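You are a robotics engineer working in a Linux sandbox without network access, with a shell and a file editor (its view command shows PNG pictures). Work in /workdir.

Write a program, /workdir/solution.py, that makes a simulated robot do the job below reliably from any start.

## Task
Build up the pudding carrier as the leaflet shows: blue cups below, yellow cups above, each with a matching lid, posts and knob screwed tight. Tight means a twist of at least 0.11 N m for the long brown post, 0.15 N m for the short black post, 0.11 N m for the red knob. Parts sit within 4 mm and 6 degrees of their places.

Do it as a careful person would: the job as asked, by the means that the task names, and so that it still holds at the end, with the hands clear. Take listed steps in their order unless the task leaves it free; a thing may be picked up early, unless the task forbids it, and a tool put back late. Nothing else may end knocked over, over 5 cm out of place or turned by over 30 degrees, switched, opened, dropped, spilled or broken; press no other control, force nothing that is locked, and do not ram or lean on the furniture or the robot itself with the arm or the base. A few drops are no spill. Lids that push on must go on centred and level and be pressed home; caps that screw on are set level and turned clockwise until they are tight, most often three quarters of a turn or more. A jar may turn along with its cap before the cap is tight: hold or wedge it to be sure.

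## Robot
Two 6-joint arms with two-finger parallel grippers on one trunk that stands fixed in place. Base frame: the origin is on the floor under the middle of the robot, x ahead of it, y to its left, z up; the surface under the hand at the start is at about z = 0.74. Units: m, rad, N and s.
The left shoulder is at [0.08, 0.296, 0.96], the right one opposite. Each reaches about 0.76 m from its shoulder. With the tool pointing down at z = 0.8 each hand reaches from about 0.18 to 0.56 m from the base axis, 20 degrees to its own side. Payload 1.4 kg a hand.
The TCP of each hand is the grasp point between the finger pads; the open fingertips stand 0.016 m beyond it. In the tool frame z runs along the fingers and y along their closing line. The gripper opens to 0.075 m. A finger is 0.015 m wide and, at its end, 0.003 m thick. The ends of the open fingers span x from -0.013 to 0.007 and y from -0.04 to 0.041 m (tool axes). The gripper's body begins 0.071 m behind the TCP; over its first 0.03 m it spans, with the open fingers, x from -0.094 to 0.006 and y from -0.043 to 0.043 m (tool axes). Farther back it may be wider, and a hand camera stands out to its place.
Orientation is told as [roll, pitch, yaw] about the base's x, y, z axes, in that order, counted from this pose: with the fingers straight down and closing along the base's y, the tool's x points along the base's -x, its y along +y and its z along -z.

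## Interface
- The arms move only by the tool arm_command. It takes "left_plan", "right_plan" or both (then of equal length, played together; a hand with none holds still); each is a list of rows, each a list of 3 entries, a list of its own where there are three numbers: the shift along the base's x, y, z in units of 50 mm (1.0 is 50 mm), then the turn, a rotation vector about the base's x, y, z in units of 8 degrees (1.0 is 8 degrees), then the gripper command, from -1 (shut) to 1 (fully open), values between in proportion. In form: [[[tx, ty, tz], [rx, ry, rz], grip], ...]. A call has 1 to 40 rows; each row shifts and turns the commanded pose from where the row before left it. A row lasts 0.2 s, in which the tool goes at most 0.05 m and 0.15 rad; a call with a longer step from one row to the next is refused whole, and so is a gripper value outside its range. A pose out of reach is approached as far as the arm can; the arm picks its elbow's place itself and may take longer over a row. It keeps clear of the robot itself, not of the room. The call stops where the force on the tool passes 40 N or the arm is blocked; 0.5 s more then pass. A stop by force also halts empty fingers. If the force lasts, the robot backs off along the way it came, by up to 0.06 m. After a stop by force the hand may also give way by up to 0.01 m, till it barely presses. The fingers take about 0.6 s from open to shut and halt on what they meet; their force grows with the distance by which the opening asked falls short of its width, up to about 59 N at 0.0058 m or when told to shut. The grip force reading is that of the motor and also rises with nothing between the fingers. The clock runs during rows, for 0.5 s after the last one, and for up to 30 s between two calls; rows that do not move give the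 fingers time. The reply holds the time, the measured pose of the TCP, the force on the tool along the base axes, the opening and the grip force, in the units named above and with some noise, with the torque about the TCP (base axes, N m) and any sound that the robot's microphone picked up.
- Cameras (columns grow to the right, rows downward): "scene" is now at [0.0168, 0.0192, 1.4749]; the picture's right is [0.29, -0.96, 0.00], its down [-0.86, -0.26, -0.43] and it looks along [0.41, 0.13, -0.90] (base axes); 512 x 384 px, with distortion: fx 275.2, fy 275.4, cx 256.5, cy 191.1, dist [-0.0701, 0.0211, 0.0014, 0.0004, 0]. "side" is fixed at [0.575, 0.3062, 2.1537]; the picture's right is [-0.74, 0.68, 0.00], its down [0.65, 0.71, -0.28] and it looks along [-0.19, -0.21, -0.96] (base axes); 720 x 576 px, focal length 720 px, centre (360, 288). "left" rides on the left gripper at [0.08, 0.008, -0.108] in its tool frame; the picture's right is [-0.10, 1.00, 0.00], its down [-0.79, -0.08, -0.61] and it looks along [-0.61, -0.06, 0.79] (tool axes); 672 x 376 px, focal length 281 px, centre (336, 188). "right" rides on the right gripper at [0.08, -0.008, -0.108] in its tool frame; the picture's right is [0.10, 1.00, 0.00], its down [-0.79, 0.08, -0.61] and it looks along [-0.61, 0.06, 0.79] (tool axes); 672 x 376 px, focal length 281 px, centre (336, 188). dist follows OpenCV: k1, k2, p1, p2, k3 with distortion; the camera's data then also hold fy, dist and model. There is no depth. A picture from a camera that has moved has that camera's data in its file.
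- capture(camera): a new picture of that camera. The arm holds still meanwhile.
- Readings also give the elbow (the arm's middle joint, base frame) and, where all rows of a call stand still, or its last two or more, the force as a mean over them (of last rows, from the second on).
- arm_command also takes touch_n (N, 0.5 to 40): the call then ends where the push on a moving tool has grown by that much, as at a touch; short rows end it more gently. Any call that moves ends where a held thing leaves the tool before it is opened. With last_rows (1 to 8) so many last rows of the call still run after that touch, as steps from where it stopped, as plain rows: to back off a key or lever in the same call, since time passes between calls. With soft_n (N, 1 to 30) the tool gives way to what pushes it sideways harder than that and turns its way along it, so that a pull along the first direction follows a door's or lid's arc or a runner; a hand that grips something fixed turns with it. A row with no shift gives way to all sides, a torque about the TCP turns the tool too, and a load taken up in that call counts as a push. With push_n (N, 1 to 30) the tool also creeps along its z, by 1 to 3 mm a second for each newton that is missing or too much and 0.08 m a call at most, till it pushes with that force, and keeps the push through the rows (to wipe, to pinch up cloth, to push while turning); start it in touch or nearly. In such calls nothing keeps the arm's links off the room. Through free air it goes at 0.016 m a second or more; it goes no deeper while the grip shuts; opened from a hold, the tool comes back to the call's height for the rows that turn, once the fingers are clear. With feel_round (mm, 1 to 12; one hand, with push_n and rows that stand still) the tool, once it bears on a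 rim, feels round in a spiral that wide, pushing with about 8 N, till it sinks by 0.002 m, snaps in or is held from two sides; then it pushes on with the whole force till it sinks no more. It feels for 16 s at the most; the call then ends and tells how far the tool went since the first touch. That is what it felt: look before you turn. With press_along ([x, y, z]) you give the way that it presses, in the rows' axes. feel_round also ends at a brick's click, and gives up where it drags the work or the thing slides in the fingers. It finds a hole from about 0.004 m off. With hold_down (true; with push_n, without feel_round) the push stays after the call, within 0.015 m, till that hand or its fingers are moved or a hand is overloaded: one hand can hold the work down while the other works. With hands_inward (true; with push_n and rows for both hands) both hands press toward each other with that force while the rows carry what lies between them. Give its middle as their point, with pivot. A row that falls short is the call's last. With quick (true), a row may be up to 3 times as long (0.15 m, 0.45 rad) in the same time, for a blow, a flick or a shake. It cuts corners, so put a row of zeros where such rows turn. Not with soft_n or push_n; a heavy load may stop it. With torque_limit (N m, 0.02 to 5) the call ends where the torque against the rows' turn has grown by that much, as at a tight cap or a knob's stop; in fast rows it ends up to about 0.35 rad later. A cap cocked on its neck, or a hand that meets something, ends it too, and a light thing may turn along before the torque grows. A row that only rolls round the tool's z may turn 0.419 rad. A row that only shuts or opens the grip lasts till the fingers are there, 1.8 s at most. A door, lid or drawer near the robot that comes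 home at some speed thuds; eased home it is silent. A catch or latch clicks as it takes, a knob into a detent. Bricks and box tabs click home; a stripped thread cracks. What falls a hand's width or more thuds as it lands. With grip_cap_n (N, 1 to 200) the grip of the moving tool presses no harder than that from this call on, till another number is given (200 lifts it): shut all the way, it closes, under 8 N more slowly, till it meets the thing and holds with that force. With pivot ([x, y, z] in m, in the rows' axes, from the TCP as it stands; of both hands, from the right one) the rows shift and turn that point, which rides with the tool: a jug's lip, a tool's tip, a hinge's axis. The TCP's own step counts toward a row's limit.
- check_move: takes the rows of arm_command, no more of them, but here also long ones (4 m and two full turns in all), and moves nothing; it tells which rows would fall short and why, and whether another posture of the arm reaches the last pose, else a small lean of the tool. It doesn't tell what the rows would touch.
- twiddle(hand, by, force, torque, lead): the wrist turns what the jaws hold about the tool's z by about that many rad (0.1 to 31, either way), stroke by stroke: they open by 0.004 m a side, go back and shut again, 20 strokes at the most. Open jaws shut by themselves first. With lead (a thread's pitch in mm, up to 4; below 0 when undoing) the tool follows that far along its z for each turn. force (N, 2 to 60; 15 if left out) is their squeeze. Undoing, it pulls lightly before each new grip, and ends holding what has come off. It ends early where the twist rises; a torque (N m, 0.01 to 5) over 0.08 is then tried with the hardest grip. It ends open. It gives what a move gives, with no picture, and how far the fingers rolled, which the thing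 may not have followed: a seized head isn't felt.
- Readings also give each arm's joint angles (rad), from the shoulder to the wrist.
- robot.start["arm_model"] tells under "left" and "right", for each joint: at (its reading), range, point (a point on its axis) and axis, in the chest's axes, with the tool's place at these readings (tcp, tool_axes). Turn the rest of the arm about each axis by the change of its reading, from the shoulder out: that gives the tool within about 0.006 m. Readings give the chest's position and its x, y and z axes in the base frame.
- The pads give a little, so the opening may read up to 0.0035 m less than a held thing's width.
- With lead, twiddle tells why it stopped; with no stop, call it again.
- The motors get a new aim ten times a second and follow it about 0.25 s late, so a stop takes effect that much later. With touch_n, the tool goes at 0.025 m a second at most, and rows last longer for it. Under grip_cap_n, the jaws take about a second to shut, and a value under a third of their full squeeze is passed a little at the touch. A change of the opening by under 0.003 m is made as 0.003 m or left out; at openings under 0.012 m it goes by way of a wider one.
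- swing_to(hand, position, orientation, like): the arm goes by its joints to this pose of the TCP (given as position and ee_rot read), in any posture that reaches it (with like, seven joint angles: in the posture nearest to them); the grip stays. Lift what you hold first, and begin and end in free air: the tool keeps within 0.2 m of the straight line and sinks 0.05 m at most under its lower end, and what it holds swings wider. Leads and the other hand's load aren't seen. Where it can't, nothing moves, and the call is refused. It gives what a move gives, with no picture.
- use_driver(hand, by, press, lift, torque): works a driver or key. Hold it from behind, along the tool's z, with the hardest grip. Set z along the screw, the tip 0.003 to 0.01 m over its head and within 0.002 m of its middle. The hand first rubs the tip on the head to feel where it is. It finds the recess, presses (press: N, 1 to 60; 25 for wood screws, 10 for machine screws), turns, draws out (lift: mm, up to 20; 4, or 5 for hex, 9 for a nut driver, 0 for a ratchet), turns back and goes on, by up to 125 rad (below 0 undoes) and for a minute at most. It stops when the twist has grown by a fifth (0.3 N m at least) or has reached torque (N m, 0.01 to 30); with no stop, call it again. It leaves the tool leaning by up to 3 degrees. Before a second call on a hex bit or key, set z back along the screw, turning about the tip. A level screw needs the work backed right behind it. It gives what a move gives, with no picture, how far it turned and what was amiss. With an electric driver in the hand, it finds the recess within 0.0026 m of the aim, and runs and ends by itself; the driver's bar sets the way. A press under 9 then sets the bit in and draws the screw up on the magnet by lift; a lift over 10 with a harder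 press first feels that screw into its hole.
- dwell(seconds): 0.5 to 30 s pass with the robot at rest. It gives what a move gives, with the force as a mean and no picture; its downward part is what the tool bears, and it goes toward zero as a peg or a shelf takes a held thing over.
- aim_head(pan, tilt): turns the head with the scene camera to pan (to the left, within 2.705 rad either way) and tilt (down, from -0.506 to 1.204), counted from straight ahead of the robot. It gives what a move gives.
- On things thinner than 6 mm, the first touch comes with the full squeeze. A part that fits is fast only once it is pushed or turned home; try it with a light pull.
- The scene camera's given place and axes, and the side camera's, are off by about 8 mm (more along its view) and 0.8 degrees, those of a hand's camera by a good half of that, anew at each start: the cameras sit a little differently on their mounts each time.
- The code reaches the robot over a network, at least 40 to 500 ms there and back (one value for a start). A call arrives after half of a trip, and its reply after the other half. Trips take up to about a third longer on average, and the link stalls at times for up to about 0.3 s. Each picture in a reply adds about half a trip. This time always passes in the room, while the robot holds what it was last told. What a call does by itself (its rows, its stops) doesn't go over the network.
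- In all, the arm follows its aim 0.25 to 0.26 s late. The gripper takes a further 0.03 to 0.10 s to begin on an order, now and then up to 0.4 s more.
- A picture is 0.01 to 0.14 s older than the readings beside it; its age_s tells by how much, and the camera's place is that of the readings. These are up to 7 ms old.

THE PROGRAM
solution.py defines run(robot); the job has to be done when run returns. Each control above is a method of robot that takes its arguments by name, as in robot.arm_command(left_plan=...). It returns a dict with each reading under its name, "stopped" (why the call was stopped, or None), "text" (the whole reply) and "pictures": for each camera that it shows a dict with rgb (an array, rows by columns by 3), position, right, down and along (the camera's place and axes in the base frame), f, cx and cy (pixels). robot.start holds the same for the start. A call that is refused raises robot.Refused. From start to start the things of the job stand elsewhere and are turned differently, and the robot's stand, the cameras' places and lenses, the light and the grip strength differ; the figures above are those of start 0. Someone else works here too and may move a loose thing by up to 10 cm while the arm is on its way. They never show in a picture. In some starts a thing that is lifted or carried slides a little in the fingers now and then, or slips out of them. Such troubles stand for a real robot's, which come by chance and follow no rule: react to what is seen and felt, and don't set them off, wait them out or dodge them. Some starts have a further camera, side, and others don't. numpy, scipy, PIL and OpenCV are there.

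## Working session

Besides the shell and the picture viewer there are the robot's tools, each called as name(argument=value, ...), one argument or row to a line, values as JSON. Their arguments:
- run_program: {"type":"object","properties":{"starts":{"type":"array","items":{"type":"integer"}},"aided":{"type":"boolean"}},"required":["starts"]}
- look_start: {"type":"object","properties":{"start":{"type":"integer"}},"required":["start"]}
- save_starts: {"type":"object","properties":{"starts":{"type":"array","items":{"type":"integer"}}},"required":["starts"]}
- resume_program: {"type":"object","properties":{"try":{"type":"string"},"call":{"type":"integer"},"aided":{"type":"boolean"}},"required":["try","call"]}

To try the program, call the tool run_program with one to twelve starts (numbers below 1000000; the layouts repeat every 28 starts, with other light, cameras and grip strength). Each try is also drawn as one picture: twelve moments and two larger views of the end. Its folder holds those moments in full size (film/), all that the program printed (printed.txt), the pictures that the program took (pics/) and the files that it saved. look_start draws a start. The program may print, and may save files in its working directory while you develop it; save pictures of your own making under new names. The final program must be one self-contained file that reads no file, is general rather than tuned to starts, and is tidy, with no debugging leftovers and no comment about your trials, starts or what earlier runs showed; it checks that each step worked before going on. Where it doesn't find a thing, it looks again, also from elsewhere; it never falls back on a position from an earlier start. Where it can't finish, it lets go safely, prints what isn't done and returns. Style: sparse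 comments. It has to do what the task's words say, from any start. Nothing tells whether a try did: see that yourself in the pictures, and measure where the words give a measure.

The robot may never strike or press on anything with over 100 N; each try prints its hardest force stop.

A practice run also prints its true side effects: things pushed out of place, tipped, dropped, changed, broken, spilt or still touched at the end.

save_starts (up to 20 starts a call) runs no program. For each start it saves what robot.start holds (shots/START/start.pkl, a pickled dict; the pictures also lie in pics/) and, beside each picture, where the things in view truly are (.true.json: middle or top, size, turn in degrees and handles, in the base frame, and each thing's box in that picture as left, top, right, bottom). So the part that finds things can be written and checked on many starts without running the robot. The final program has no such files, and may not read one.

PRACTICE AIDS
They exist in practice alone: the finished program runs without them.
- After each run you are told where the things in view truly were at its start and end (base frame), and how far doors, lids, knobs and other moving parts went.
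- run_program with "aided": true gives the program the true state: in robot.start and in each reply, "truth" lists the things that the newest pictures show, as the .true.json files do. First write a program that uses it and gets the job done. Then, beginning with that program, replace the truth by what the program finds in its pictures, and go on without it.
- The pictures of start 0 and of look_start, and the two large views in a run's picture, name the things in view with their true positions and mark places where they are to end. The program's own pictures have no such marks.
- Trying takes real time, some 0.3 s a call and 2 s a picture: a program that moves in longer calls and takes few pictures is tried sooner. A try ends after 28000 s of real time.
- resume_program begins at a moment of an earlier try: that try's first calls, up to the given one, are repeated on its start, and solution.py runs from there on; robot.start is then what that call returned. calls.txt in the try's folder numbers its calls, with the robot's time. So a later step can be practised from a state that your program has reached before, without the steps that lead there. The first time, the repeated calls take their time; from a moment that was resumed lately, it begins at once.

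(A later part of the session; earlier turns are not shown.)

View /workdir/v/side0.png

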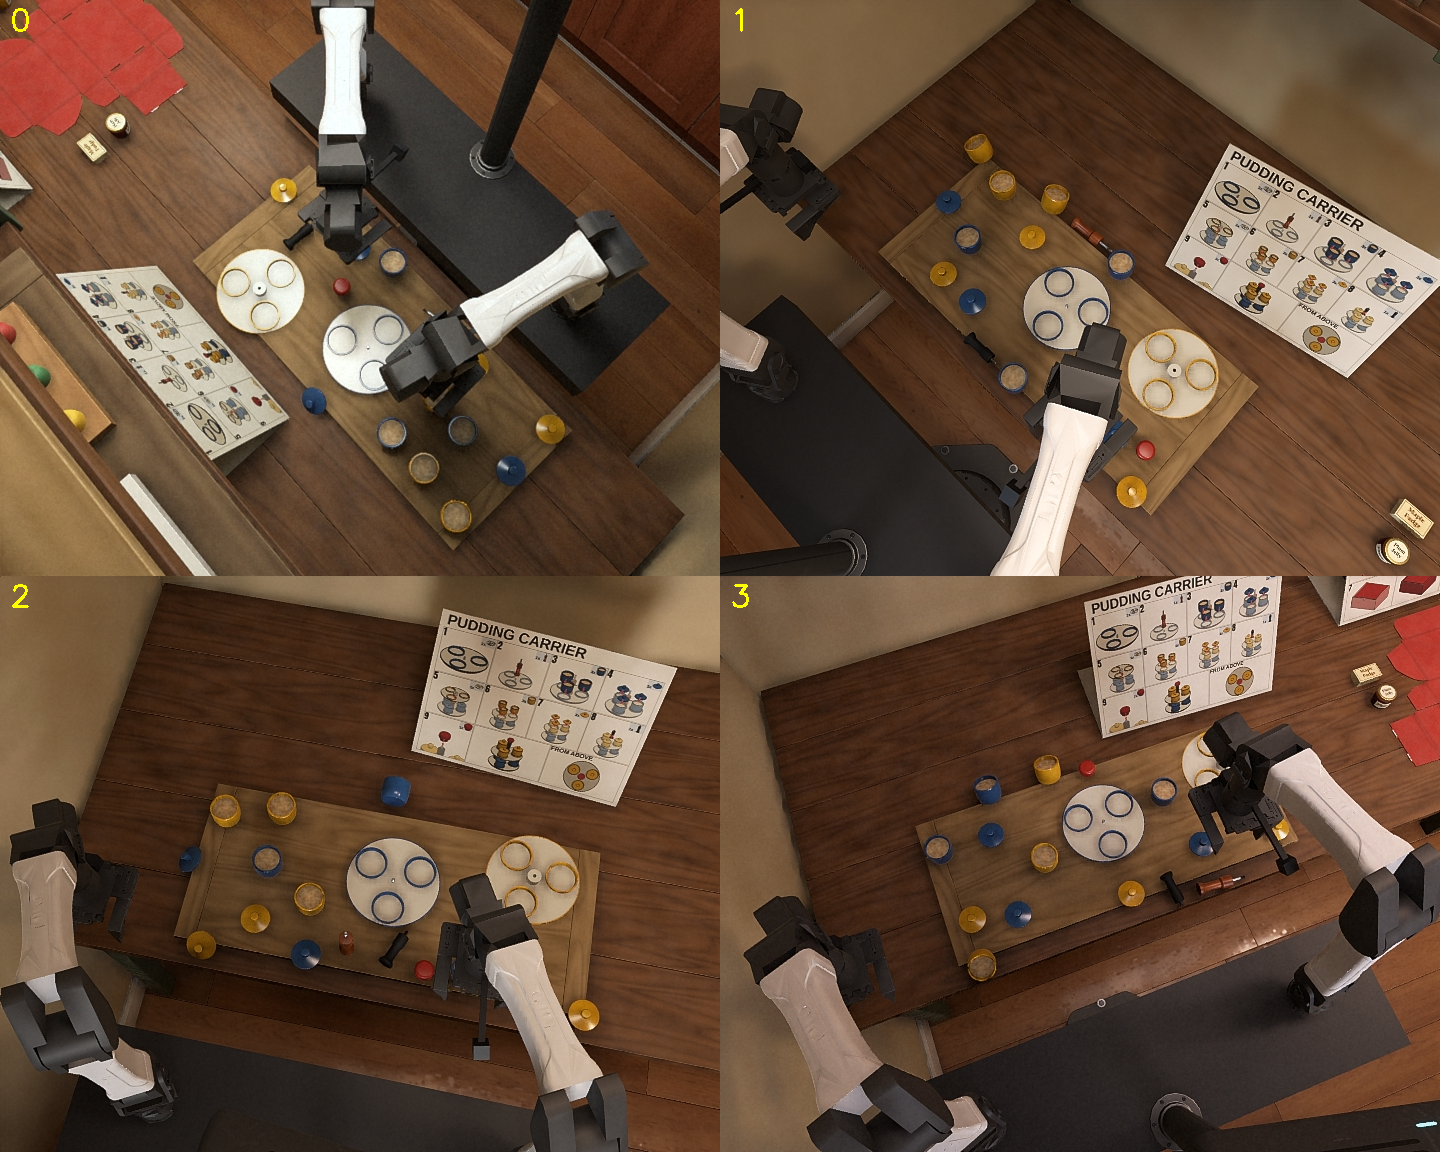

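View /workdir/runs/003_start1/pics/000_side.png

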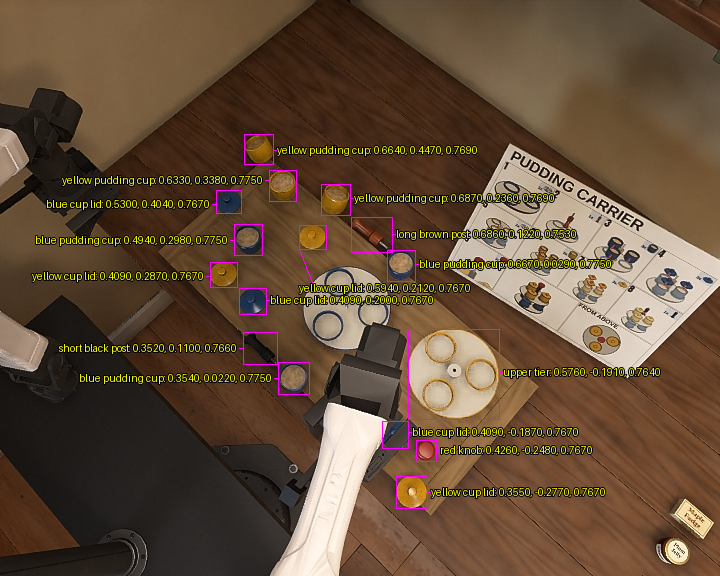

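```bash
cd /workdir; cat > tools_dump2.py <<'E'
import json,glob,pickle,sys,os
ab={'blue cup lid':'bl','yellow cup lid':'yl','blue pudding cup':'BC','yellow pudding cup':'YC','long brown post':'LONG','short black post':'SHORT','red knob':'knob','upper tier':'tier'}
for s in range(32):
    d=pickle.load(open(f'shots/{s}/start.pkl','rb'))
    th={}
    for f in glob.glob(f'shots/{s}/pics/*.true.json'):
        for t in json.load(open(f))['things']:
            th[(t['name'],tuple(t.get('centre',t.get('top'))))]=t
    out=[]
    for k in sorted(th):
        t=th[k]; c=k[1]
        import math
        r=min(math.hypot(c[0]-.06,c[1]-.3),math.hypot(c[0]-.06,c[1]+.3))
        if t['tilt']>3 or r>0.6 or ab.get(k[0],k[0]) in('LONG','SHORT','tier','knob'): out.append(f"{ab.get(k[0],k[0])}({c[0]:.2f},{c[1]:.2f},{c[2]:.3f})t{t['tilt']}"+(f"R{r:.2f}" if r>.6 else ''))
    print(s,len(th),'side' in d['pictures'],' '.join(out))
E
python3 tools_dump2.py
```

```text
0 16 True bl(0.53,0.10,0.763)t40 LONG(0.24,0.17,0.767)t90 knob(0.33,-0.03,0.767)t0 SHORT(0.32,-0.17,0.766)t92 tier(0.46,-0.14,0.764)t0
1 16 True BC(0.67,0.03,0.775)t0R0.66 LONG(0.69,0.12,0.753)t90R0.65 knob(0.43,-0.25,0.767)t0 SHORT(0.35,0.11,0.766)t93 tier(0.58,-0.19,0.764)t0 YC(0.66,0.45,0.769)t28R0.62 YC(0.69,0.24,0.769)t26R0.63
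2 16 True bl(0.50,0.39,0.762)t32 BC(0.71,0.03,0.767)t88R0.71 LONG(0.39,0.06,0.806)t0 knob(0.37,-0.09,0.767)t0 SHORT(0.41,-0.03,0.766)t93 tier(0.59,-0.26,0.764)t0 yl(0.34,0.32,0.762)t35
3 16 True BC(0.69,0.11,0.769)t27R0.66 LONG(0.32,-0.28,0.753)t91 knob(0.66,-0.11,0.767)t0R0.63 SHORT(0.34,-0.18,0.760)t112 tier(0.57,-0.40,0.764)t0 YC(0.33,0.23,0.770)t31 YC(0.69,-0.03,0.769)t28R0.68
4 16 True bl(0.29,0.14,0.762)t33 bl(0.29,-0.26,0.763)t40 bl(0.48,0.34,0.762)t33 LONG(0.65,-0.06,0.757)t102R0.63 knob(0.34,-0.11,0.767)t0 SHORT(0.28,0.19,0.758)t106 tier(0.52,-0.28,0.764)t0 YC(0.58,0.37,0.767)t88
5 16 True LONG(0.32,0.06,0.753)t90 knob(0.38,-0.08,0.767)t0 SHORT(0.69,0.08,0.758)t106R0.67 tier(0.57,-0.23,0.764)t0
6 16 True LONG(0.27,0.18,0.757)t103 knob(0.36,0.12,0.767)t0 SHORT(0.60,-0.04,0.766)t93 tier(0.52,-0.18,0.764)t0 YC(0.66,0.11,0.767)t79R0.63
7 16 True LONG(0.33,0.09,0.767)t90 knob(0.60,0.06,0.767)t0 SHORT(0.34,0.01,0.766)t93 tier(0.53,-0.22,0.764)t0
8 16 True LONG(0.61,-0.01,0.767)t91R0.62 knob(0.30,-0.19,0.767)t0 SHORT(0.34,-0.13,0.766)t93 tier(0.52,-0.39,0.764)t0 yl(0.29,-0.44,0.762)t32
9 16 True LONG(0.33,-0.09,0.767)t84 knob(0.30,-0.16,0.767)t0 SHORT(0.36,-0.15,0.766)t93 tier(0.53,-0.41,0.764)t0 yl(0.29,0.27,0.762)t34 YC(0.64,0.23,0.769)t26
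10 16 True LONG(0.40,-0.13,0.767)t91 knob(0.18,-0.15,0.756)t63 SHORT(0.21,-0.05,0.766)t93 tier(0.42,-0.29,0.764)t0 yl(0.19,0.33,0.762)t37
11 16 True LONG(0.21,0.10,0.753)t90 knob(0.29,-0.07,0.767)t0 SHORT(0.32,0.21,0.766)t93 tier(0.49,-0.33,0.764)t0 yl(0.24,0.27,0.762)t34 yl(0.27,0.39,0.763)t41
12 16 True LONG(0.56,-0.10,0.766)t91 knob(0.30,-0.10,0.767)t0 SHORT(0.26,-0.43,0.766)t93 tier(0.45,-0.40,0.764)t0
13 16 True LONG(0.67,0.07,0.767)t75R0.65 knob(0.49,-0.20,0.767)t0 SHORT(0.61,-0.21,0.766)t92 tier(0.57,-0.35,0.764)t0
14 16 True LONG(0.34,0.11,0.806)t0 knob(0.35,-0.40,0.753)t180 SHORT(0.34,0.05,0.792)t0 tier(0.52,-0.18,0.764)t0 yl(0.46,-0.34,0.763)t40 YC(0.64,0.38,0.769)t26
15 16 True LONG(0.58,0.23,0.764)t78 knob(0.28,-0.05,0.767)t0 SHORT(0.29,0.05,0.792)t0 tier(0.47,-0.18,0.764)t0 yl(0.24,-0.26,0.763)t41
16 16 True BC(0.66,0.06,0.767)t79R0.64 LONG(0.31,-0.03,0.767)t90 knob(0.32,-0.14,0.767)t0 SHORT(0.61,-0.15,0.764)t80 tier(0.52,-0.32,0.764)t0 yl(0.29,0.23,0.763)t39 yl(0.31,0.34,0.762)t37 YC(0.61,0.35,0.769)t27 YC(0.64,0.17,0.768)t26
17 16 True bl(0.58,0.43,0.762)t35 BC(0.59,0.13,0.769)t27 LONG(0.37,-0.07,0.767)t91 knob(0.29,-0.01,0.767)t0 SHORT(0.29,0.12,0.766)t93 tier(0.46,-0.20,0.764)t0 YC(0.50,0.47,0.767)t90
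18 16 True BC(0.64,0.12,0.769)t27R0.60 BC(0.64,0.39,0.768)t25 LONG(0.33,0.12,0.767)t90 knob(0.34,-0.01,0.767)t0 SHORT(0.35,-0.19,0.766)t93 tier(0.52,-0.18,0.764)t0 YC(0.55,0.45,0.769)t26
19 16 True LONG(0.34,-0.10,0.767)t91 knob(0.28,-0.17,0.756)t63 SHORT(0.47,0.11,0.766)t93 tier(0.53,-0.36,0.764)t0 yl(0.36,0.34,0.762)t35 YC(0.66,0.21,0.767)t79R0.61
20 16 True BC(0.61,0.05,0.775)t0R0.60 LONG(0.34,-0.00,0.767)t90 knob(0.50,-0.22,0.767)t0 SHORT(0.28,-0.35,0.758)t107 tier(0.52,-0.37,0.764)t0 YC(0.60,0.30,0.769)t26
21 16 True LONG(0.33,0.14,0.767)t88 knob(0.30,0.02,0.767)t0 SHORT(0.61,0.14,0.764)t80 tier(0.54,-0.21,0.764)t0 YC(0.64,0.42,0.769)t26
22 16 True LONG(0.46,-0.32,0.767)t90 knob(0.40,-0.18,0.767)t0 SHORT(0.49,0.02,0.766)t92 tier(0.57,-0.34,0.764)t0 yl(0.39,0.29,0.762)t35 yl(0.41,-0.49,0.762)t32 YC(0.69,0.23,0.769)t29R0.63 YC(0.71,-0.05,0.767)t88R0.70
23 16 True LONG(0.21,0.19,0.753)t90 knob(0.30,-0.46,0.756)t63 SHORT(0.55,0.07,0.765)t84 tier(0.46,-0.25,0.764)t0
24 16 True bl(0.44,0.44,0.762)t33 BC(0.64,0.11,0.769)t28R0.61 LONG(0.39,0.19,0.767)t91 knob(0.34,-0.01,0.767)t0 SHORT(0.36,0.09,0.766)t93 tier(0.52,-0.18,0.764)t0 YC(0.60,0.45,0.769)t28
25 16 True BC(0.24,-0.40,0.769)t28 BC(0.56,0.01,0.767)t88 LONG(0.23,0.09,0.767)t90 knob(0.20,-0.05,0.767)t0 SHORT(0.24,0.00,0.792)t0 tier(0.43,-0.22,0.764)t0 yl(0.37,-0.39,0.762)t36 YC(0.18,-0.13,0.769)t26
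26 16 True BC(0.32,-0.35,0.769)t28 LONG(0.34,-0.06,0.767)t90 knob(0.32,0.05,0.767)t0 SHORT(0.29,0.12,0.759)t109 tier(0.52,-0.17,0.764)t0 yl(0.47,-0.34,0.762)t37 YC(0.64,0.09,0.769)t27R0.61
27 16 True BC(0.59,-0.01,0.769)t27R0.60 LONG(0.40,0.15,0.767)t91 knob(0.29,-0.08,0.767)t0 SHORT(0.29,0.00,0.792)t0 tier(0.47,-0.23,0.764)t0 YC(0.58,0.21,0.769)t31
28 16 True bl(0.53,0.10,0.763)t40 LONG(0.24,0.17,0.767)t90 knob(0.33,-0.03,0.767)t0 SHORT(0.32,-0.17,0.766)t92 tier(0.46,-0.14,0.764)t0
29 16 True BC(0.67,0.03,0.775)t0R0.66 LONG(0.69,0.12,0.753)t90R0.65 knob(0.43,-0.25,0.767)t0 SHORT(0.35,0.11,0.766)t93 tier(0.58,-0.19,0.764)t0 YC(0.66,0.45,0.769)t28R0.62 YC(0.69,0.24,0.769)t26R0.63
30 16 True bl(0.50,0.39,0.762)t32 BC(0.71,0.03,0.767)t88R0.71 LONG(0.39,0.06,0.806)t0 knob(0.37,-0.09,0.767)t0 SHORT(0.41,-0.03,0.766)t93 tier(0.59,-0.26,0.764)t0 yl(0.34,0.32,0.762)t35
31 16 True BC(0.69,0.11,0.769)t27R0.66 LONG(0.32,-0.28,0.753)t91 knob(0.66,-0.11,0.767)t0R0.63 SHORT(0.34,-0.18,0.760)t112 tier(0.57,-0.40,0.764)t0 YC(0.33,0.23,0.770)t31 YC(0.69,-0.03,0.769)t28R0.68
```

```bash
cd /workdir; cat > lib0.py <<'E'
import json,glob,pickle,numpy as np,cv2
def load(s):
    d=pickle.load(open(f'shots/{s}/start.pkl','rb'))
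    th={}
    for f in glob.glob(f'shots/{s}/pics/*.true.json'):
        for t in json.load(open(f))['things']:
            th[(t['name'],tuple(t['centre']))]=t
    return d,list(th.values())
def proj(p,X):
    X=np.atleast_2d(X)-p['position']
    x=X@p['right'];y=X@p['down'];z=X@p['along']
    x=x/z;y=y/z
    if 'dist' in p:
        k1,k2,p1,p2,k3=p['dist'];r2=x*x+y*y;s=1+k1*r2+k2*r2*r2+k3*r2**3
        x,y=x*s+2*p1*x*y+p2*(r2+2*x*x),y*s+p1*(r2+2*y*y)+2*p2*x*y
    return np.c_[p['f']*x+p['cx'],p.get('fy',p['f'])*y+p['cy']]
def ortho(p,z=0.76,x0=0.1,x1=0.8,y0=-0.55,y1=0.55,res=0.002):
    xs=np.arange(x1,x0,-res);ys=np.arange(y1,y0,-res)
    X,Y=np.meshgrid(xs,ys,indexing='ij')
    uv=proj(p,np.c_[X.ravel(),Y.ravel(),np.full(X.size,z)]).reshape(*X.shape,2).astype(np.float32)
    return cv2.remap(p['rgb'][...,::-1],uv[...,0],uv[...,1],cv2.INTER_CUBIC)
E
python3 -c "
from lib0 import *
ims=[]
for s in range(28):
    d,th=load(s)
    im=ortho(d['pictures']['side'],res=0.0023).copy()
    cv2.putText(im,str(s),(10,30),0,1,(0,255,255),2)
    ims.append(im)
for g in (4,16):
  cv2.imwrite(f'v/o{g}.png',np.vstack([np.hstack(ims[g+3*i:g+3*i+3]) for i in range(4)]))
"
```

```text
(no output)
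```

View /workdir/v/o4.png

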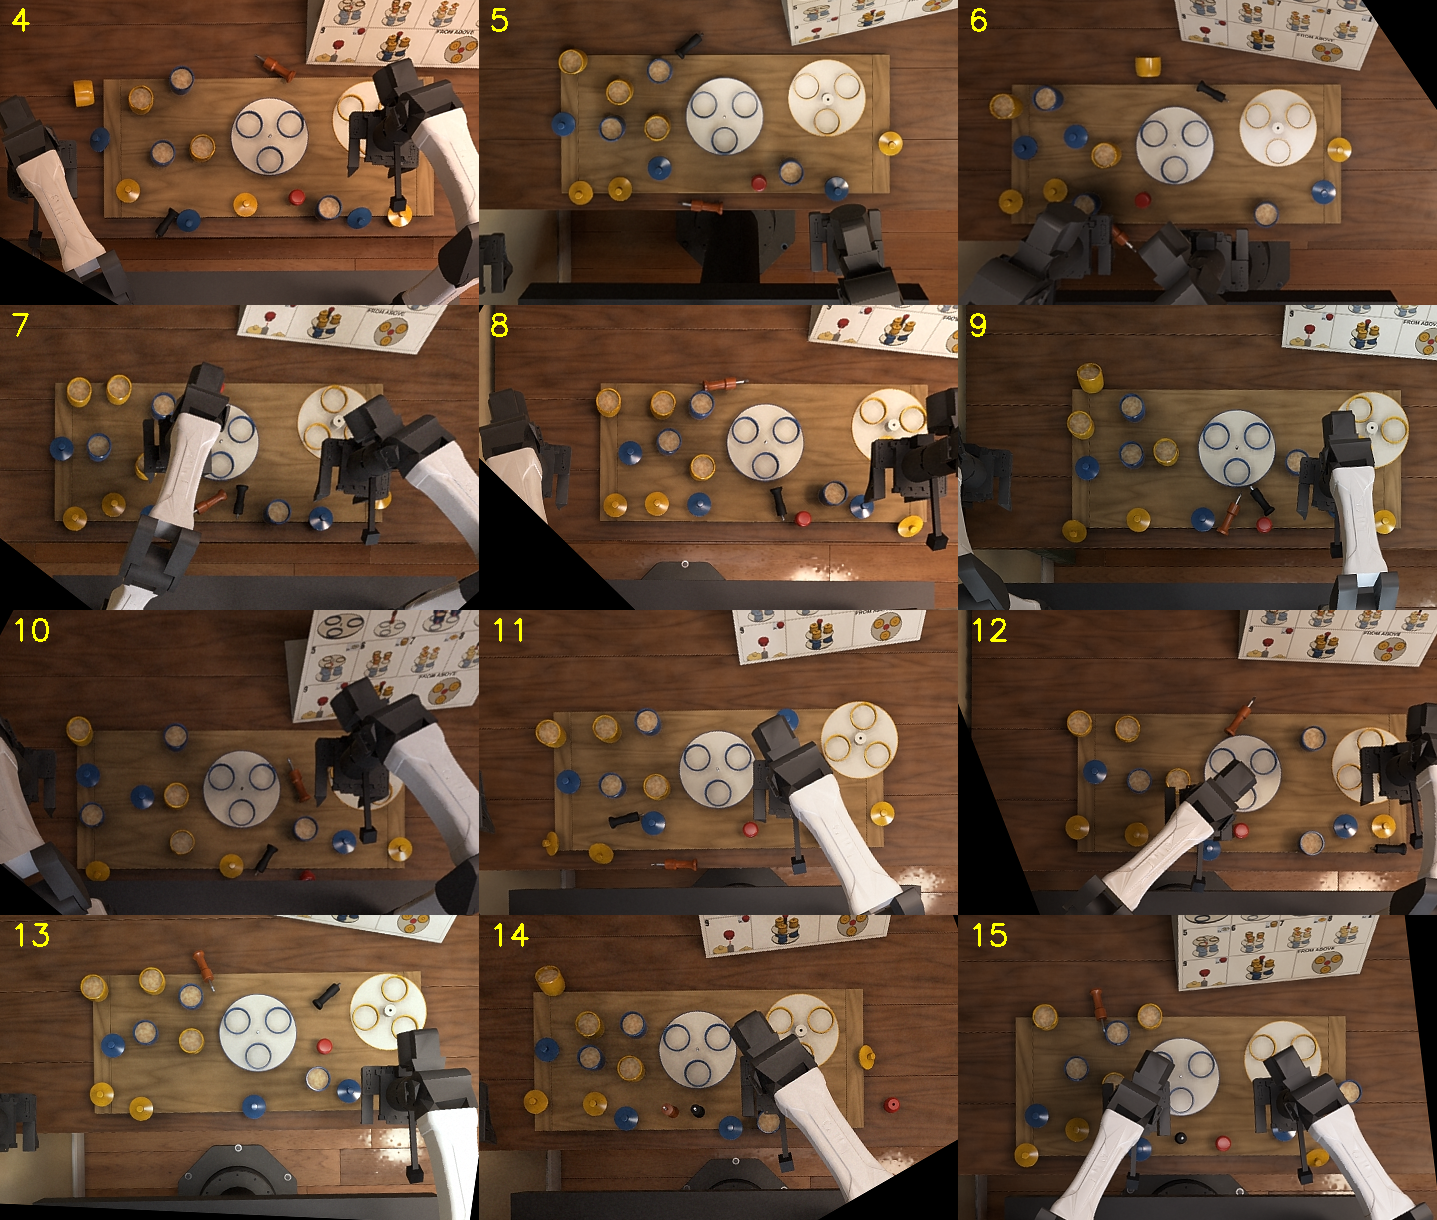

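View /workdir/v/o16.png

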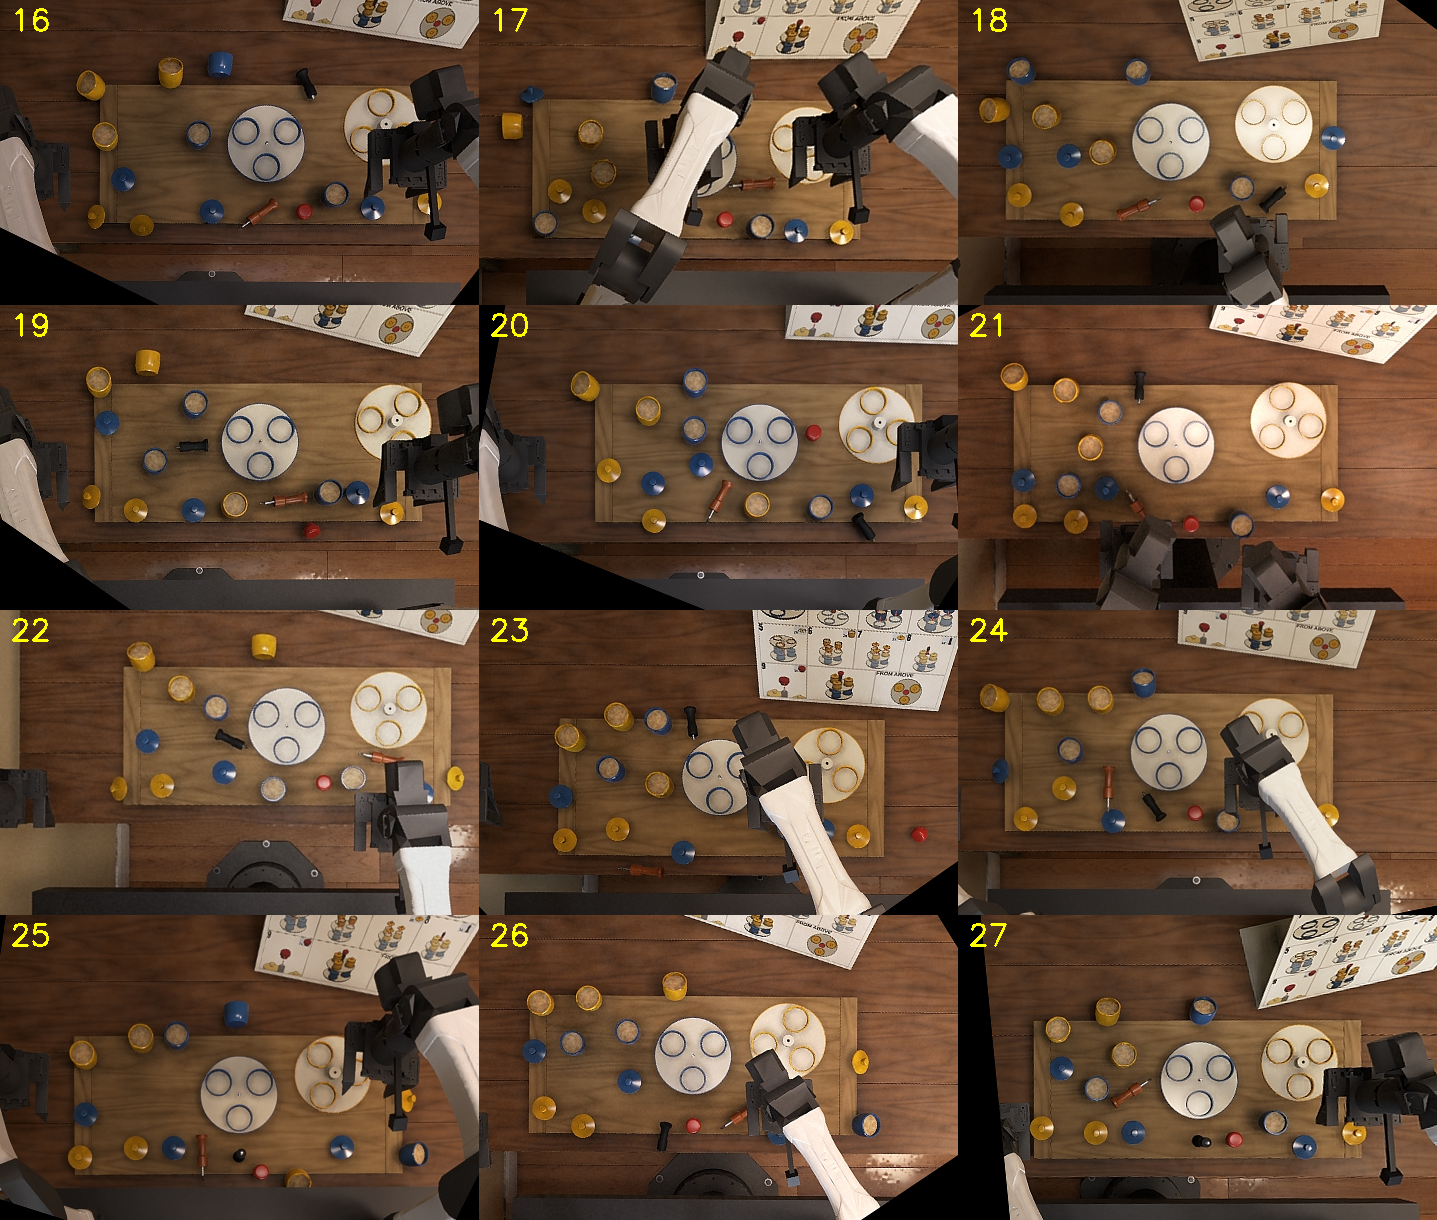

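```bash
cd /workdir; cat > solution.py <<'E'
import numpy as np, os, pickle, time, sys
from scipy.spatial.transform import Rotation as Rot
R0=np.diag([-1.,1,-1])
def rot(e): return Rot.from_euler('xyz',e).as_matrix()@R0
def run(robot):
    print(os.getcwd(), os.listdir('.'), sys.version, os.cpu_count())
    try: print(os.listdir('/workdir'))
    except Exception as e: print(e)
    print([a for a in dir(robot) if not a.startswith('_')])
    st=[robot.start]; log=[]
    def move(h,p,e,g=1):
        r=st[0]; p0=np.array(r[h+'_position']); Ra=rot(r[h+'_ee_rot']); Rb=rot(np.radians(e))
        w=Rot.from_matrix(Rb@Ra.T).as_rotvec(); d=np.array(p)-p0
        n=int(max(np.linalg.norm(d)/.04,np.linalg.norm(w)/.13))+1
        rows=[[list(d/n/.05),list(np.degrees(w)/n/8),g]]*n
        t=time.time()
        st[0]=r=robot.arm_command(**{h+'_plan':rows})
        print(h,p,e,'->',r[h+'_position'],np.degrees(r[h+'_ee_rot']).round(1),r[h+'_force'],r['stopped'],list(r['pictures']),round(time.time()-t,2))
    def cap(c):
        t=time.time()
        r=robot.capture(camera=c); log.append(r); print('cap',c,round(time.time()-t,2), r['time_s']); return r
    move('left',[.3,.45,.97],[0,0,0])
    print(st[0]['text']); print(st[0].keys())
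    move('right',[.55,-.12,.97],[0,-50,0]); r=cap('right'); print(r['text']); print(r.keys())
    move('right',[.62,-.03,.97],[0,-50,0]); cap('right')
    move('right',[.62,-.15,.97],[0,-50,0]); cap('right')
    move('right',[.62,-.1,.88],[0,-50,0]); cap('right')
    move('right',[.5,-.13,.86],[0,0,0]); cap('right')
    move('right',[.5,-.13,.81],[0,0,0],-1); cap('right')
    move('right',[.36,-.17,.81],[0,0,0]); cap('right')
    move('right',[.36,-.03,.82],[0,0,0]); cap('right')
    move('right',[.28,-.05,.83],[0,0,0]); cap('right')
    move('right',[.28,-.3,.95],[0,0,0]); cap('scene')
    move('left',[.45,.11,.84],[0,0,0]); cap('left')
    move('left',[.42,.11,.80],[0,0,0]); cap('left')
    move('left',[.28,.17,.82],[0,0,0]); cap('left')
    move('left',[.3,.17,.82],[0,0,-70]); cap('left')
    move('left',[.5,.12,.83],[0,-30,0]); cap('left')
    move('left',[.46,.25,.84],[0,0,0]); cap('left')
    pickle.dump(log,open('log.pkl','wb'))
E
```

```text
(no output)
```

run_program(
  starts=[0],
  aided=true,
)

```text
start 0: the program crashed; ended at 4 s after 3 calls; force stops 0; side effects: none; picture: runs/004_start0/film.png
truly, at the start (base frame, m): upper tier middle [0.457, -0.136, 0.764], turned -91.0 degrees; blue pudding cup middle [0.459, 0.25, 0.775], turned -90.0 degrees; blue cup lid middle [0.34, 0.452, 0.767], turned -143.0 degrees; blue pudding cup middle [0.359, 0.337, 0.775], turned -90.0 degrees; blue cup lid middle [0.529, 0.104, 0.763], turned 137.0 degrees; blue pudding cup middle [0.227, 0.008, 0.775], turned 8.0 degrees; blue cup lid middle [0.252, -0.07, 0.767], turned 91.0 degrees; yellow pudding cup middle [0.459, 0.337, 0.775], turned -90.0 degrees; yellow cup lid middle [0.249, 0.265, 0.767], turned -151.0 degrees; yellow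 pudding cup middle [0.475, 0.437, 0.775], turned 58.0 degrees; yellow cup lid middle [0.23, 0.449, 0.767], turned 139.0 degrees; yellow pudding cup middle [0.35, 0.259, 0.775], turned -56.0 degrees; yellow cup lid middle [0.28, -0.268, 0.767], turned 152.0 degrees; long brown post middle [0.236, 0.167, 0.767], turned 9.0 degrees; short black post middle [0.319, -0.168, 0.766], turned 94.0 degrees; red knob middle [0.334, -0.027, 0.767], turned 175.0 degrees
truly, at the end (base frame, m): upper tier middle [0.457, -0.136, 0.764], turned -91.0 degrees; blue pudding cup middle [0.459, 0.25, 0.775], turned -90.0 degrees; blue cup lid middle [0.34, 0.452, 0.767], turned -143.0 degrees; blue pudding cup middle [0.359, 0.337, 0.775], turned -90.0 degrees; blue cup lid middle [0.529, 0.104, 0.763], turned 137.0 degrees; blue pudding cup middle [0.227, 0.008, 0.775], turned 8.0 degrees; blue cup lid middle [0.252, -0.07, 0.767], turned 91.0 degrees; yellow pudding cup middle [0.459, 0.337, 0.775], turned -90.0 degrees; yellow cup lid middle [0.249, 0.265, 0.767], turned -151.0 degrees; yellow pudding cup middle [0.475, 0.437, 0.775], turned 58.0 degrees; yellow cup lid middle [0.23, 0.449, 0.767], turned 139.0 degrees; yellow pudding cup middle [0.35, 0.259, 0.775], turned -56.0 degrees; yellow cup lid middle [0.28, -0.268, 0.767], turned 152.0 degrees; long brown post middle [0.236, 0.167, 0.767], turned 9.0 degrees; short black post middle [0.319, -0.168, 0.766], turned 94.0 degrees; red knob middle [0.334, -0.027, 0.767], turned 175.0 degrees
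/workdir/runs/004_start0 ['.link', 'solution.py', 'printed.txt', 'pics'] 3.13.15 (main, Aug  5 2026, 12:25:43) [GCC 15.3.0] 2
['shots', 'tools_dump.py', 'solution.py', 'tools_dump2.py', 'v', 'lib0.py', 'pics', 'start0', 'runs']
['Refused', 'start']
left [0.3, 0.45, 0.97] [0, 0, 0] -> [0.2989, 0.4458, 0.9707] [-0.1  0.   0.3] [-3.5, -2.8, -2.9] None [] 1.13
time_s: 1.8
left_position: [0.2989, 0.4458, 0.9707]
left_ee_rot: [-0.002, 0.0, 0.005]
left_force: [-3.5, -2.8, -2.9]
left_torque: [0.02, -0.04, 0.03]
left_grip_width: 0.075
left_grip_force: 0.0
left_joint angles: [-0.476, 0.178, 0.0, 1.669, 1.297, 1.569, -0.471]
left_elbow: [0.1189, 0.3309, 1.22]
right_position: [0.2662, -0.0579, 0.9728]
right_ee_rot: [-0.012, 0.004, 0.002]
right_force: [0.7, -0.9, -0.5]
right_torque: [0.01, 0.01, 0.0]
right_grip_width: 0.075
right_grip_force: 0.0
right_joint angles: [0.773, 0.302, 0.0, 1.504, 1.346, 1.578, 0.771]
right_elbow: [0.131, -0.2312, 1.2119]
left joints allow a turn about the tool's z of: [1.571, -2.618]
chest position: [0.0001, 0.0, 0.9602]
chest axes: [[1.0, 0.0, 0.0], [0.0, 1.0, 0.0], [0.0, 0.0, 1.0]]
head pan, tilt: [0.297, 1.127]
dict_keys(['stopped', 'text', 'time_s', 'left_position', 'left_ee_rot', 'left_force', 'left_torque', 'left_grip_width', 'left_grip_force', 'left_joint angles', 'left_elbow', 'right_position', 'right_ee_rot', 'right_force', 'right_torque', 'right_grip_width', 'right_grip_force', 'right_joint angles', 'right_elbow', "left joints allow a turn about the tool's z of", 'chest position', 'chest axes', 'head pan, tilt', 'truth', 'pictures'])
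right [0.55, -0.12, 0.97] [0, -50, 0] -> [0.5489, -0.1186, 0.9749] [  1.1 -50.3  -0.7] [2.6, 1.5, 1.7] None [] 1.39
Traceback (most recent call last):
  File "solution.py", line 24, in run
    move('right',[.55,-.12,.97],[0,-50,0]); r=cap('right'); print(r['text']); print(r.keys())
                                              ~~~^^^^^^^^^
  File "solution.py", line 21, in cap
    r=robot.capture(camera=c); log.append(r); print('cap',c,round(time.time()-t,2), r['time_s']); return r
                                                                                    ~^^^^^^^^^^
KeyError: 'time_s'
```

```bash
cd /workdir; sed -i "s/r=robot.capture(camera=c); log.append(r); print('cap',c,round(time.time()-t,2), r\['time_s'\]); return r/r=robot.capture(camera=c); log.append((st[0],r)); print('cap',c,round(time.time()-t,2)); return r/" solution.py; sed -i "s/    print(st\[0\]\['text'\]); print(st\[0\].keys())//" solution.py; grep -n "cap'" solution.py
```

```text
21:        r=robot.capture(camera=c); log.append((st[0],r)); print('cap',c,round(time.time()-t,2)); return r
```

run_program(
  starts=[0],
  aided=true,
)

```text
start 0: the program ran to its end; ended at 31 s after 33 calls; force stops 0; side effects: none; picture: runs/005_start0/film.png
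truly, at the start (base frame, m): upper tier middle [0.457, -0.136, 0.764], turned -91.0 degrees; blue pudding cup middle [0.459, 0.25, 0.775], turned -90.0 degrees; blue cup lid middle [0.34, 0.452, 0.767], turned -143.0 degrees; blue pudding cup middle [0.359, 0.337, 0.775], turned -90.0 degrees; blue cup lid middle [0.529, 0.104, 0.763], turned 137.0 degrees; blue pudding cup middle [0.227, 0.008, 0.775], turned 8.0 degrees; blue cup lid middle [0.252, -0.07, 0.767], turned 91.0 degrees; yellow pudding cup middle [0.459, 0.337, 0.775], turned -90.0 degrees; yellow cup lid middle [0.249, 0.265, 0.767], turned -151.0 degrees; yellow pudding cup middle [0.475, 0.437, 0.775], turned 58.0 degrees; yellow cup lid middle [0.23, 0.449, 0.767], turned 139.0 degrees; yellow pudding cup middle [0.35, 0.259, 0.775], turned -56.0 degrees; yellow cup lid middle [0.28, -0.268, 0.767], turned 152.0 degrees; long brown post middle [0.236, 0.167, 0.767], turned 9.0 degrees; short black post middle [0.319, -0.168, 0.766], turned 94.0 degrees; red knob middle [0.334, -0.027, 0.767], turned 175.0 degrees
truly, at the end (base frame, m): upper tier middle [0.457, -0.136, 0.764], turned -91.0 degrees; blue pudding cup middle [0.459, 0.25, 0.775], turned -90.0 degrees; blue cup lid middle [0.34, 0.452, 0.767], turned -143.0 degrees; blue pudding cup middle [0.359, 0.337, 0.775], turned -90.0 degrees; blue cup lid middle [0.529, 0.104, 0.763], turned 137.0 degrees; blue pudding cup middle [0.227, 0.008, 0.775], turned 8.0 degrees; blue cup lid middle [0.252, -0.07, 0.767], turned 91.0 degrees; yellow pudding cup middle [0.459, 0.337, 0.775], turned -90.0 degrees; yellow cup lid middle [0.249, 0.265, 0.767], turned -151.0 degrees; yellow pudding cup middle [0.475, 0.437, 0.775], turned 58.0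 degrees; yellow cup lid middle [0.23, 0.449, 0.767], turned 139.0 degrees; yellow pudding cup middle [0.35, 0.259, 0.775], turned -56.0 degrees; yellow cup lid middle [0.28, -0.268, 0.767], turned 152.0 degrees; long brown post middle [0.236, 0.167, 0.767], turned 9.0 degrees; short black post middle [0.319, -0.168, 0.766], turned 94.0 degrees; red knob middle [0.334, -0.027, 0.767], turned 175.0 degrees
/workdir/runs/005_start0 ['.link', 'solution.py', 'printed.txt', 'pics'] 3.13.15 (main, Aug  5 2026, 12:25:43) [GCC 15.3.0] 2
['shots', 'tools_dump.py', 'solution.py', 'tools_dump2.py', 'v', 'lib0.py', 'pics', 'start0', 'runs']
['Refused', 'start']
left [0.3, 0.45, 0.97] [0, 0, 0] -> [0.2993, 0.4454, 0.971] [-0.1  0.   0.3] [-4.3, -3.1, -3.0] None [] 1.2
right [0.55, -0.12, 0.97] [0, -50, 0] -> [0.5483, -0.1187, 0.9736] [  0.8 -50.3  -0.3] [2.8, 2.2, 1.3] None [] 1.18
cap right 0.57
taken
dict_keys(['stopped', 'text', 'taken', 'truth', 'pictures'])
right [0.62, -0.03, 0.97] [0, -50, 0] -> [0.6203, -0.0333, 0.9631] [ -1.4 -49.    1.1] [-6.6, -5.0, -2.7] None [] 0.94
cap right 0.73
right [0.62, -0.15, 0.97] [0, -50, 0] -> [0.6189, -0.1501, 0.96] [  0.3 -49.4  -1.2] [4.1, 1.3, 0.0] None [] 0.78
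cap right 0.53
right [0.62, -0.1, 0.88] [0, -50, 0] -> [0.6229, -0.1, 0.8981] [  0.8 -51.5   0.1] [-2.3, -1.5, 0.2] None [] 1.04
cap right 0.55
right [0.5, -0.13, 0.86] [0, 0, 0] -> [0.4947, -0.1285, 0.8551] [-0.9  1.   0.3] [-9.9, -3.3, -0.9] None [] 1.3
cap right 0.6
right [0.5, -0.13, 0.81] [0, 0, 0] -> [0.503, -0.1282, 0.815] [ 0.5 -1.7 -0.2] [-10.3, -3.3, -0.9] None [] 1.23
cap right 0.9
right [0.36, -0.17, 0.81] [0, 0, 0] -> [0.3557, -0.1771, 0.7967] [-0.2  2.   0. ] [-0.6, -1.6, 0.2] None [] 1.03
cap right 0.62
right [0.36, -0.03, 0.82] [0, 0, 0] -> [0.3643, -0.0243, 0.8317] [ 0.9 -1.   0.2] [-5.5, -4.5, 0.5] None [] 0.93
cap right 0.56
right [0.28, -0.05, 0.83] [0, 0, 0] -> [0.2835, -0.0523, 0.8252] [-0.4  0.2  0.2] [4.5, 3.3, -0.8] None [] 0.7
cap right 0.53
right [0.28, -0.3, 0.95] [0, 0, 0] -> [0.2758, -0.2978, 0.9486] [-0.8  0.4 -0.6] [-1.7, 0.9, -1.7] None [] 1.25
cap scene 0.75
left [0.45, 0.11, 0.84] [0, 0, 0] -> [0.4488, 0.1136, 0.8418] [-0.3  0.  -0.5] [-8.9, 4.5, -0.6] None [] 1.59
cap left 0.64
left [0.42, 0.11, 0.8] [0, 0, 0] -> [0.4207, 0.1112, 0.7903] [0.4 0.9 0.1] [7.3, -2.6, -1.1] None [] 0.75
cap left 0.59
left [0.28, 0.17, 0.82] [0, 0, 0] -> [0.282, 0.1708, 0.8243] [-0.1 -0.1  0.1] [4.1, -2.1, -1.7] None [] 1.36
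cap left 0.72
left [0.3, 0.17, 0.82] [0, 0, -70] -> [0.2998, 0.1683, 0.8246] [  0.3  -1.  -69.6] [-0.1, 0.0, 0.0] None [] 1.85
cap left 0.64
left [0.5, 0.12, 0.83] [0, -30, 0] -> [0.4957, 0.1187, 0.8304] [ -0.2 -29.5  -0.9] [-5.3, 2.5, 0.3] None [] 1.83
cap left 0.8
left [0.46, 0.25, 0.84] [0, 0, 0] -> [0.4617, 0.2498, 0.8404] [ 0.8 -0.4  0.6] [-7.4, 0.3, -0.7] None [] 0.76
cap left 0.53
```

```bash
cd /workdir; ls runs/005_start0 runs/005_start0/pics | head -70; cat runs/005_start0/calls.txt | head -8 | cut -c1-300; cat > mont.py <<'E'
import cv2,numpy as np,sys,glob
def mont(files,out,cols=2,scale=1.0,flip=True):
    ims=[]
    for f in files:
        im=cv2.imread(f) if isinstance(f,str) else f
        if flip and im.shape[1]==672: im=im[::-1,::-1].copy()
        im=cv2.resize(im,None,fx=scale,fy=scale,interpolation=cv2.INTER_CUBIC if scale>1 else cv2.INTER_AREA)
        if isinstance(f,str): cv2.putText(im,f.split('/')[-1][:-4],(5,18),0,.55,(0,255,255),1)
        ims.append(im)
    H=max(i.shape[0] for i in ims);W=max(i.shape[1] for i in ims)
    ims=[cv2.copyMakeBorder(i,0,H-i.shape[0],0,W-i.shape[1],0) for i in ims]
    while len(ims)%cols: ims.append(ims[0]*0)
    cv2.imwrite(out,np.vstack([np.hstack(ims[i:i+cols]) for i in range(0,len(ims),cols)]))
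if __name__=='__main__':
    mont(sys.argv[4:],sys.argv[1],int(sys.argv[2]),float(sys.argv[3]))
E

```

```text
runs/005_start0:
calls.txt
film
film.png
log.pkl
pics
printed.txt
solution.py

runs/005_start0/pics:
000_left.json
000_left.png
000_right.json
000_right.png
000_scene.json
000_scene.png
000_side.json
000_side.png
003_right.json
003_right.png
006_right.json
006_right.png
008_right.json
008_right.png
010_right.json
010_right.png
012_right.json
012_right.png
015_right.json
015_right.png
017_right.json
017_right.png
019_right.json
019_right.png
021_right.json
021_right.png
024_scene.json
024_scene.png
026_left.json
026_left.png
028_left.json
028_left.png
031_left.json
031_left.png
033_left.json
033_left.png
036_left.json
036_left.png
038_left.json
038_left.png
1 1.8 s arm_command
2 4.0 s arm_command
3 4.1 s capture
4 5.3 s arm_command
5 5.4 s capture
6 6.6 s arm_command
7 6.7 s capture
8 7.9 s arm_command
```

```bash
cd /workdir; P=runs/005_start0/pics; python3 mont.py v/a.png 1 2 $P/006_right.png $P/008_right.png; python3 mont.py v/b.png 2 1.1 $P/012_right.png $P/015_right.png $P/017_right.png $P/019_right.png $P/021_right.png $P/026_left.png;  python3 mont.py v/c.png 2 1.1 $P/028_left.png $P/031_left.png $P/033_left.png $P/036_left.png $P/038_left.png $P/010_right.png
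```

```text
(no output)
```

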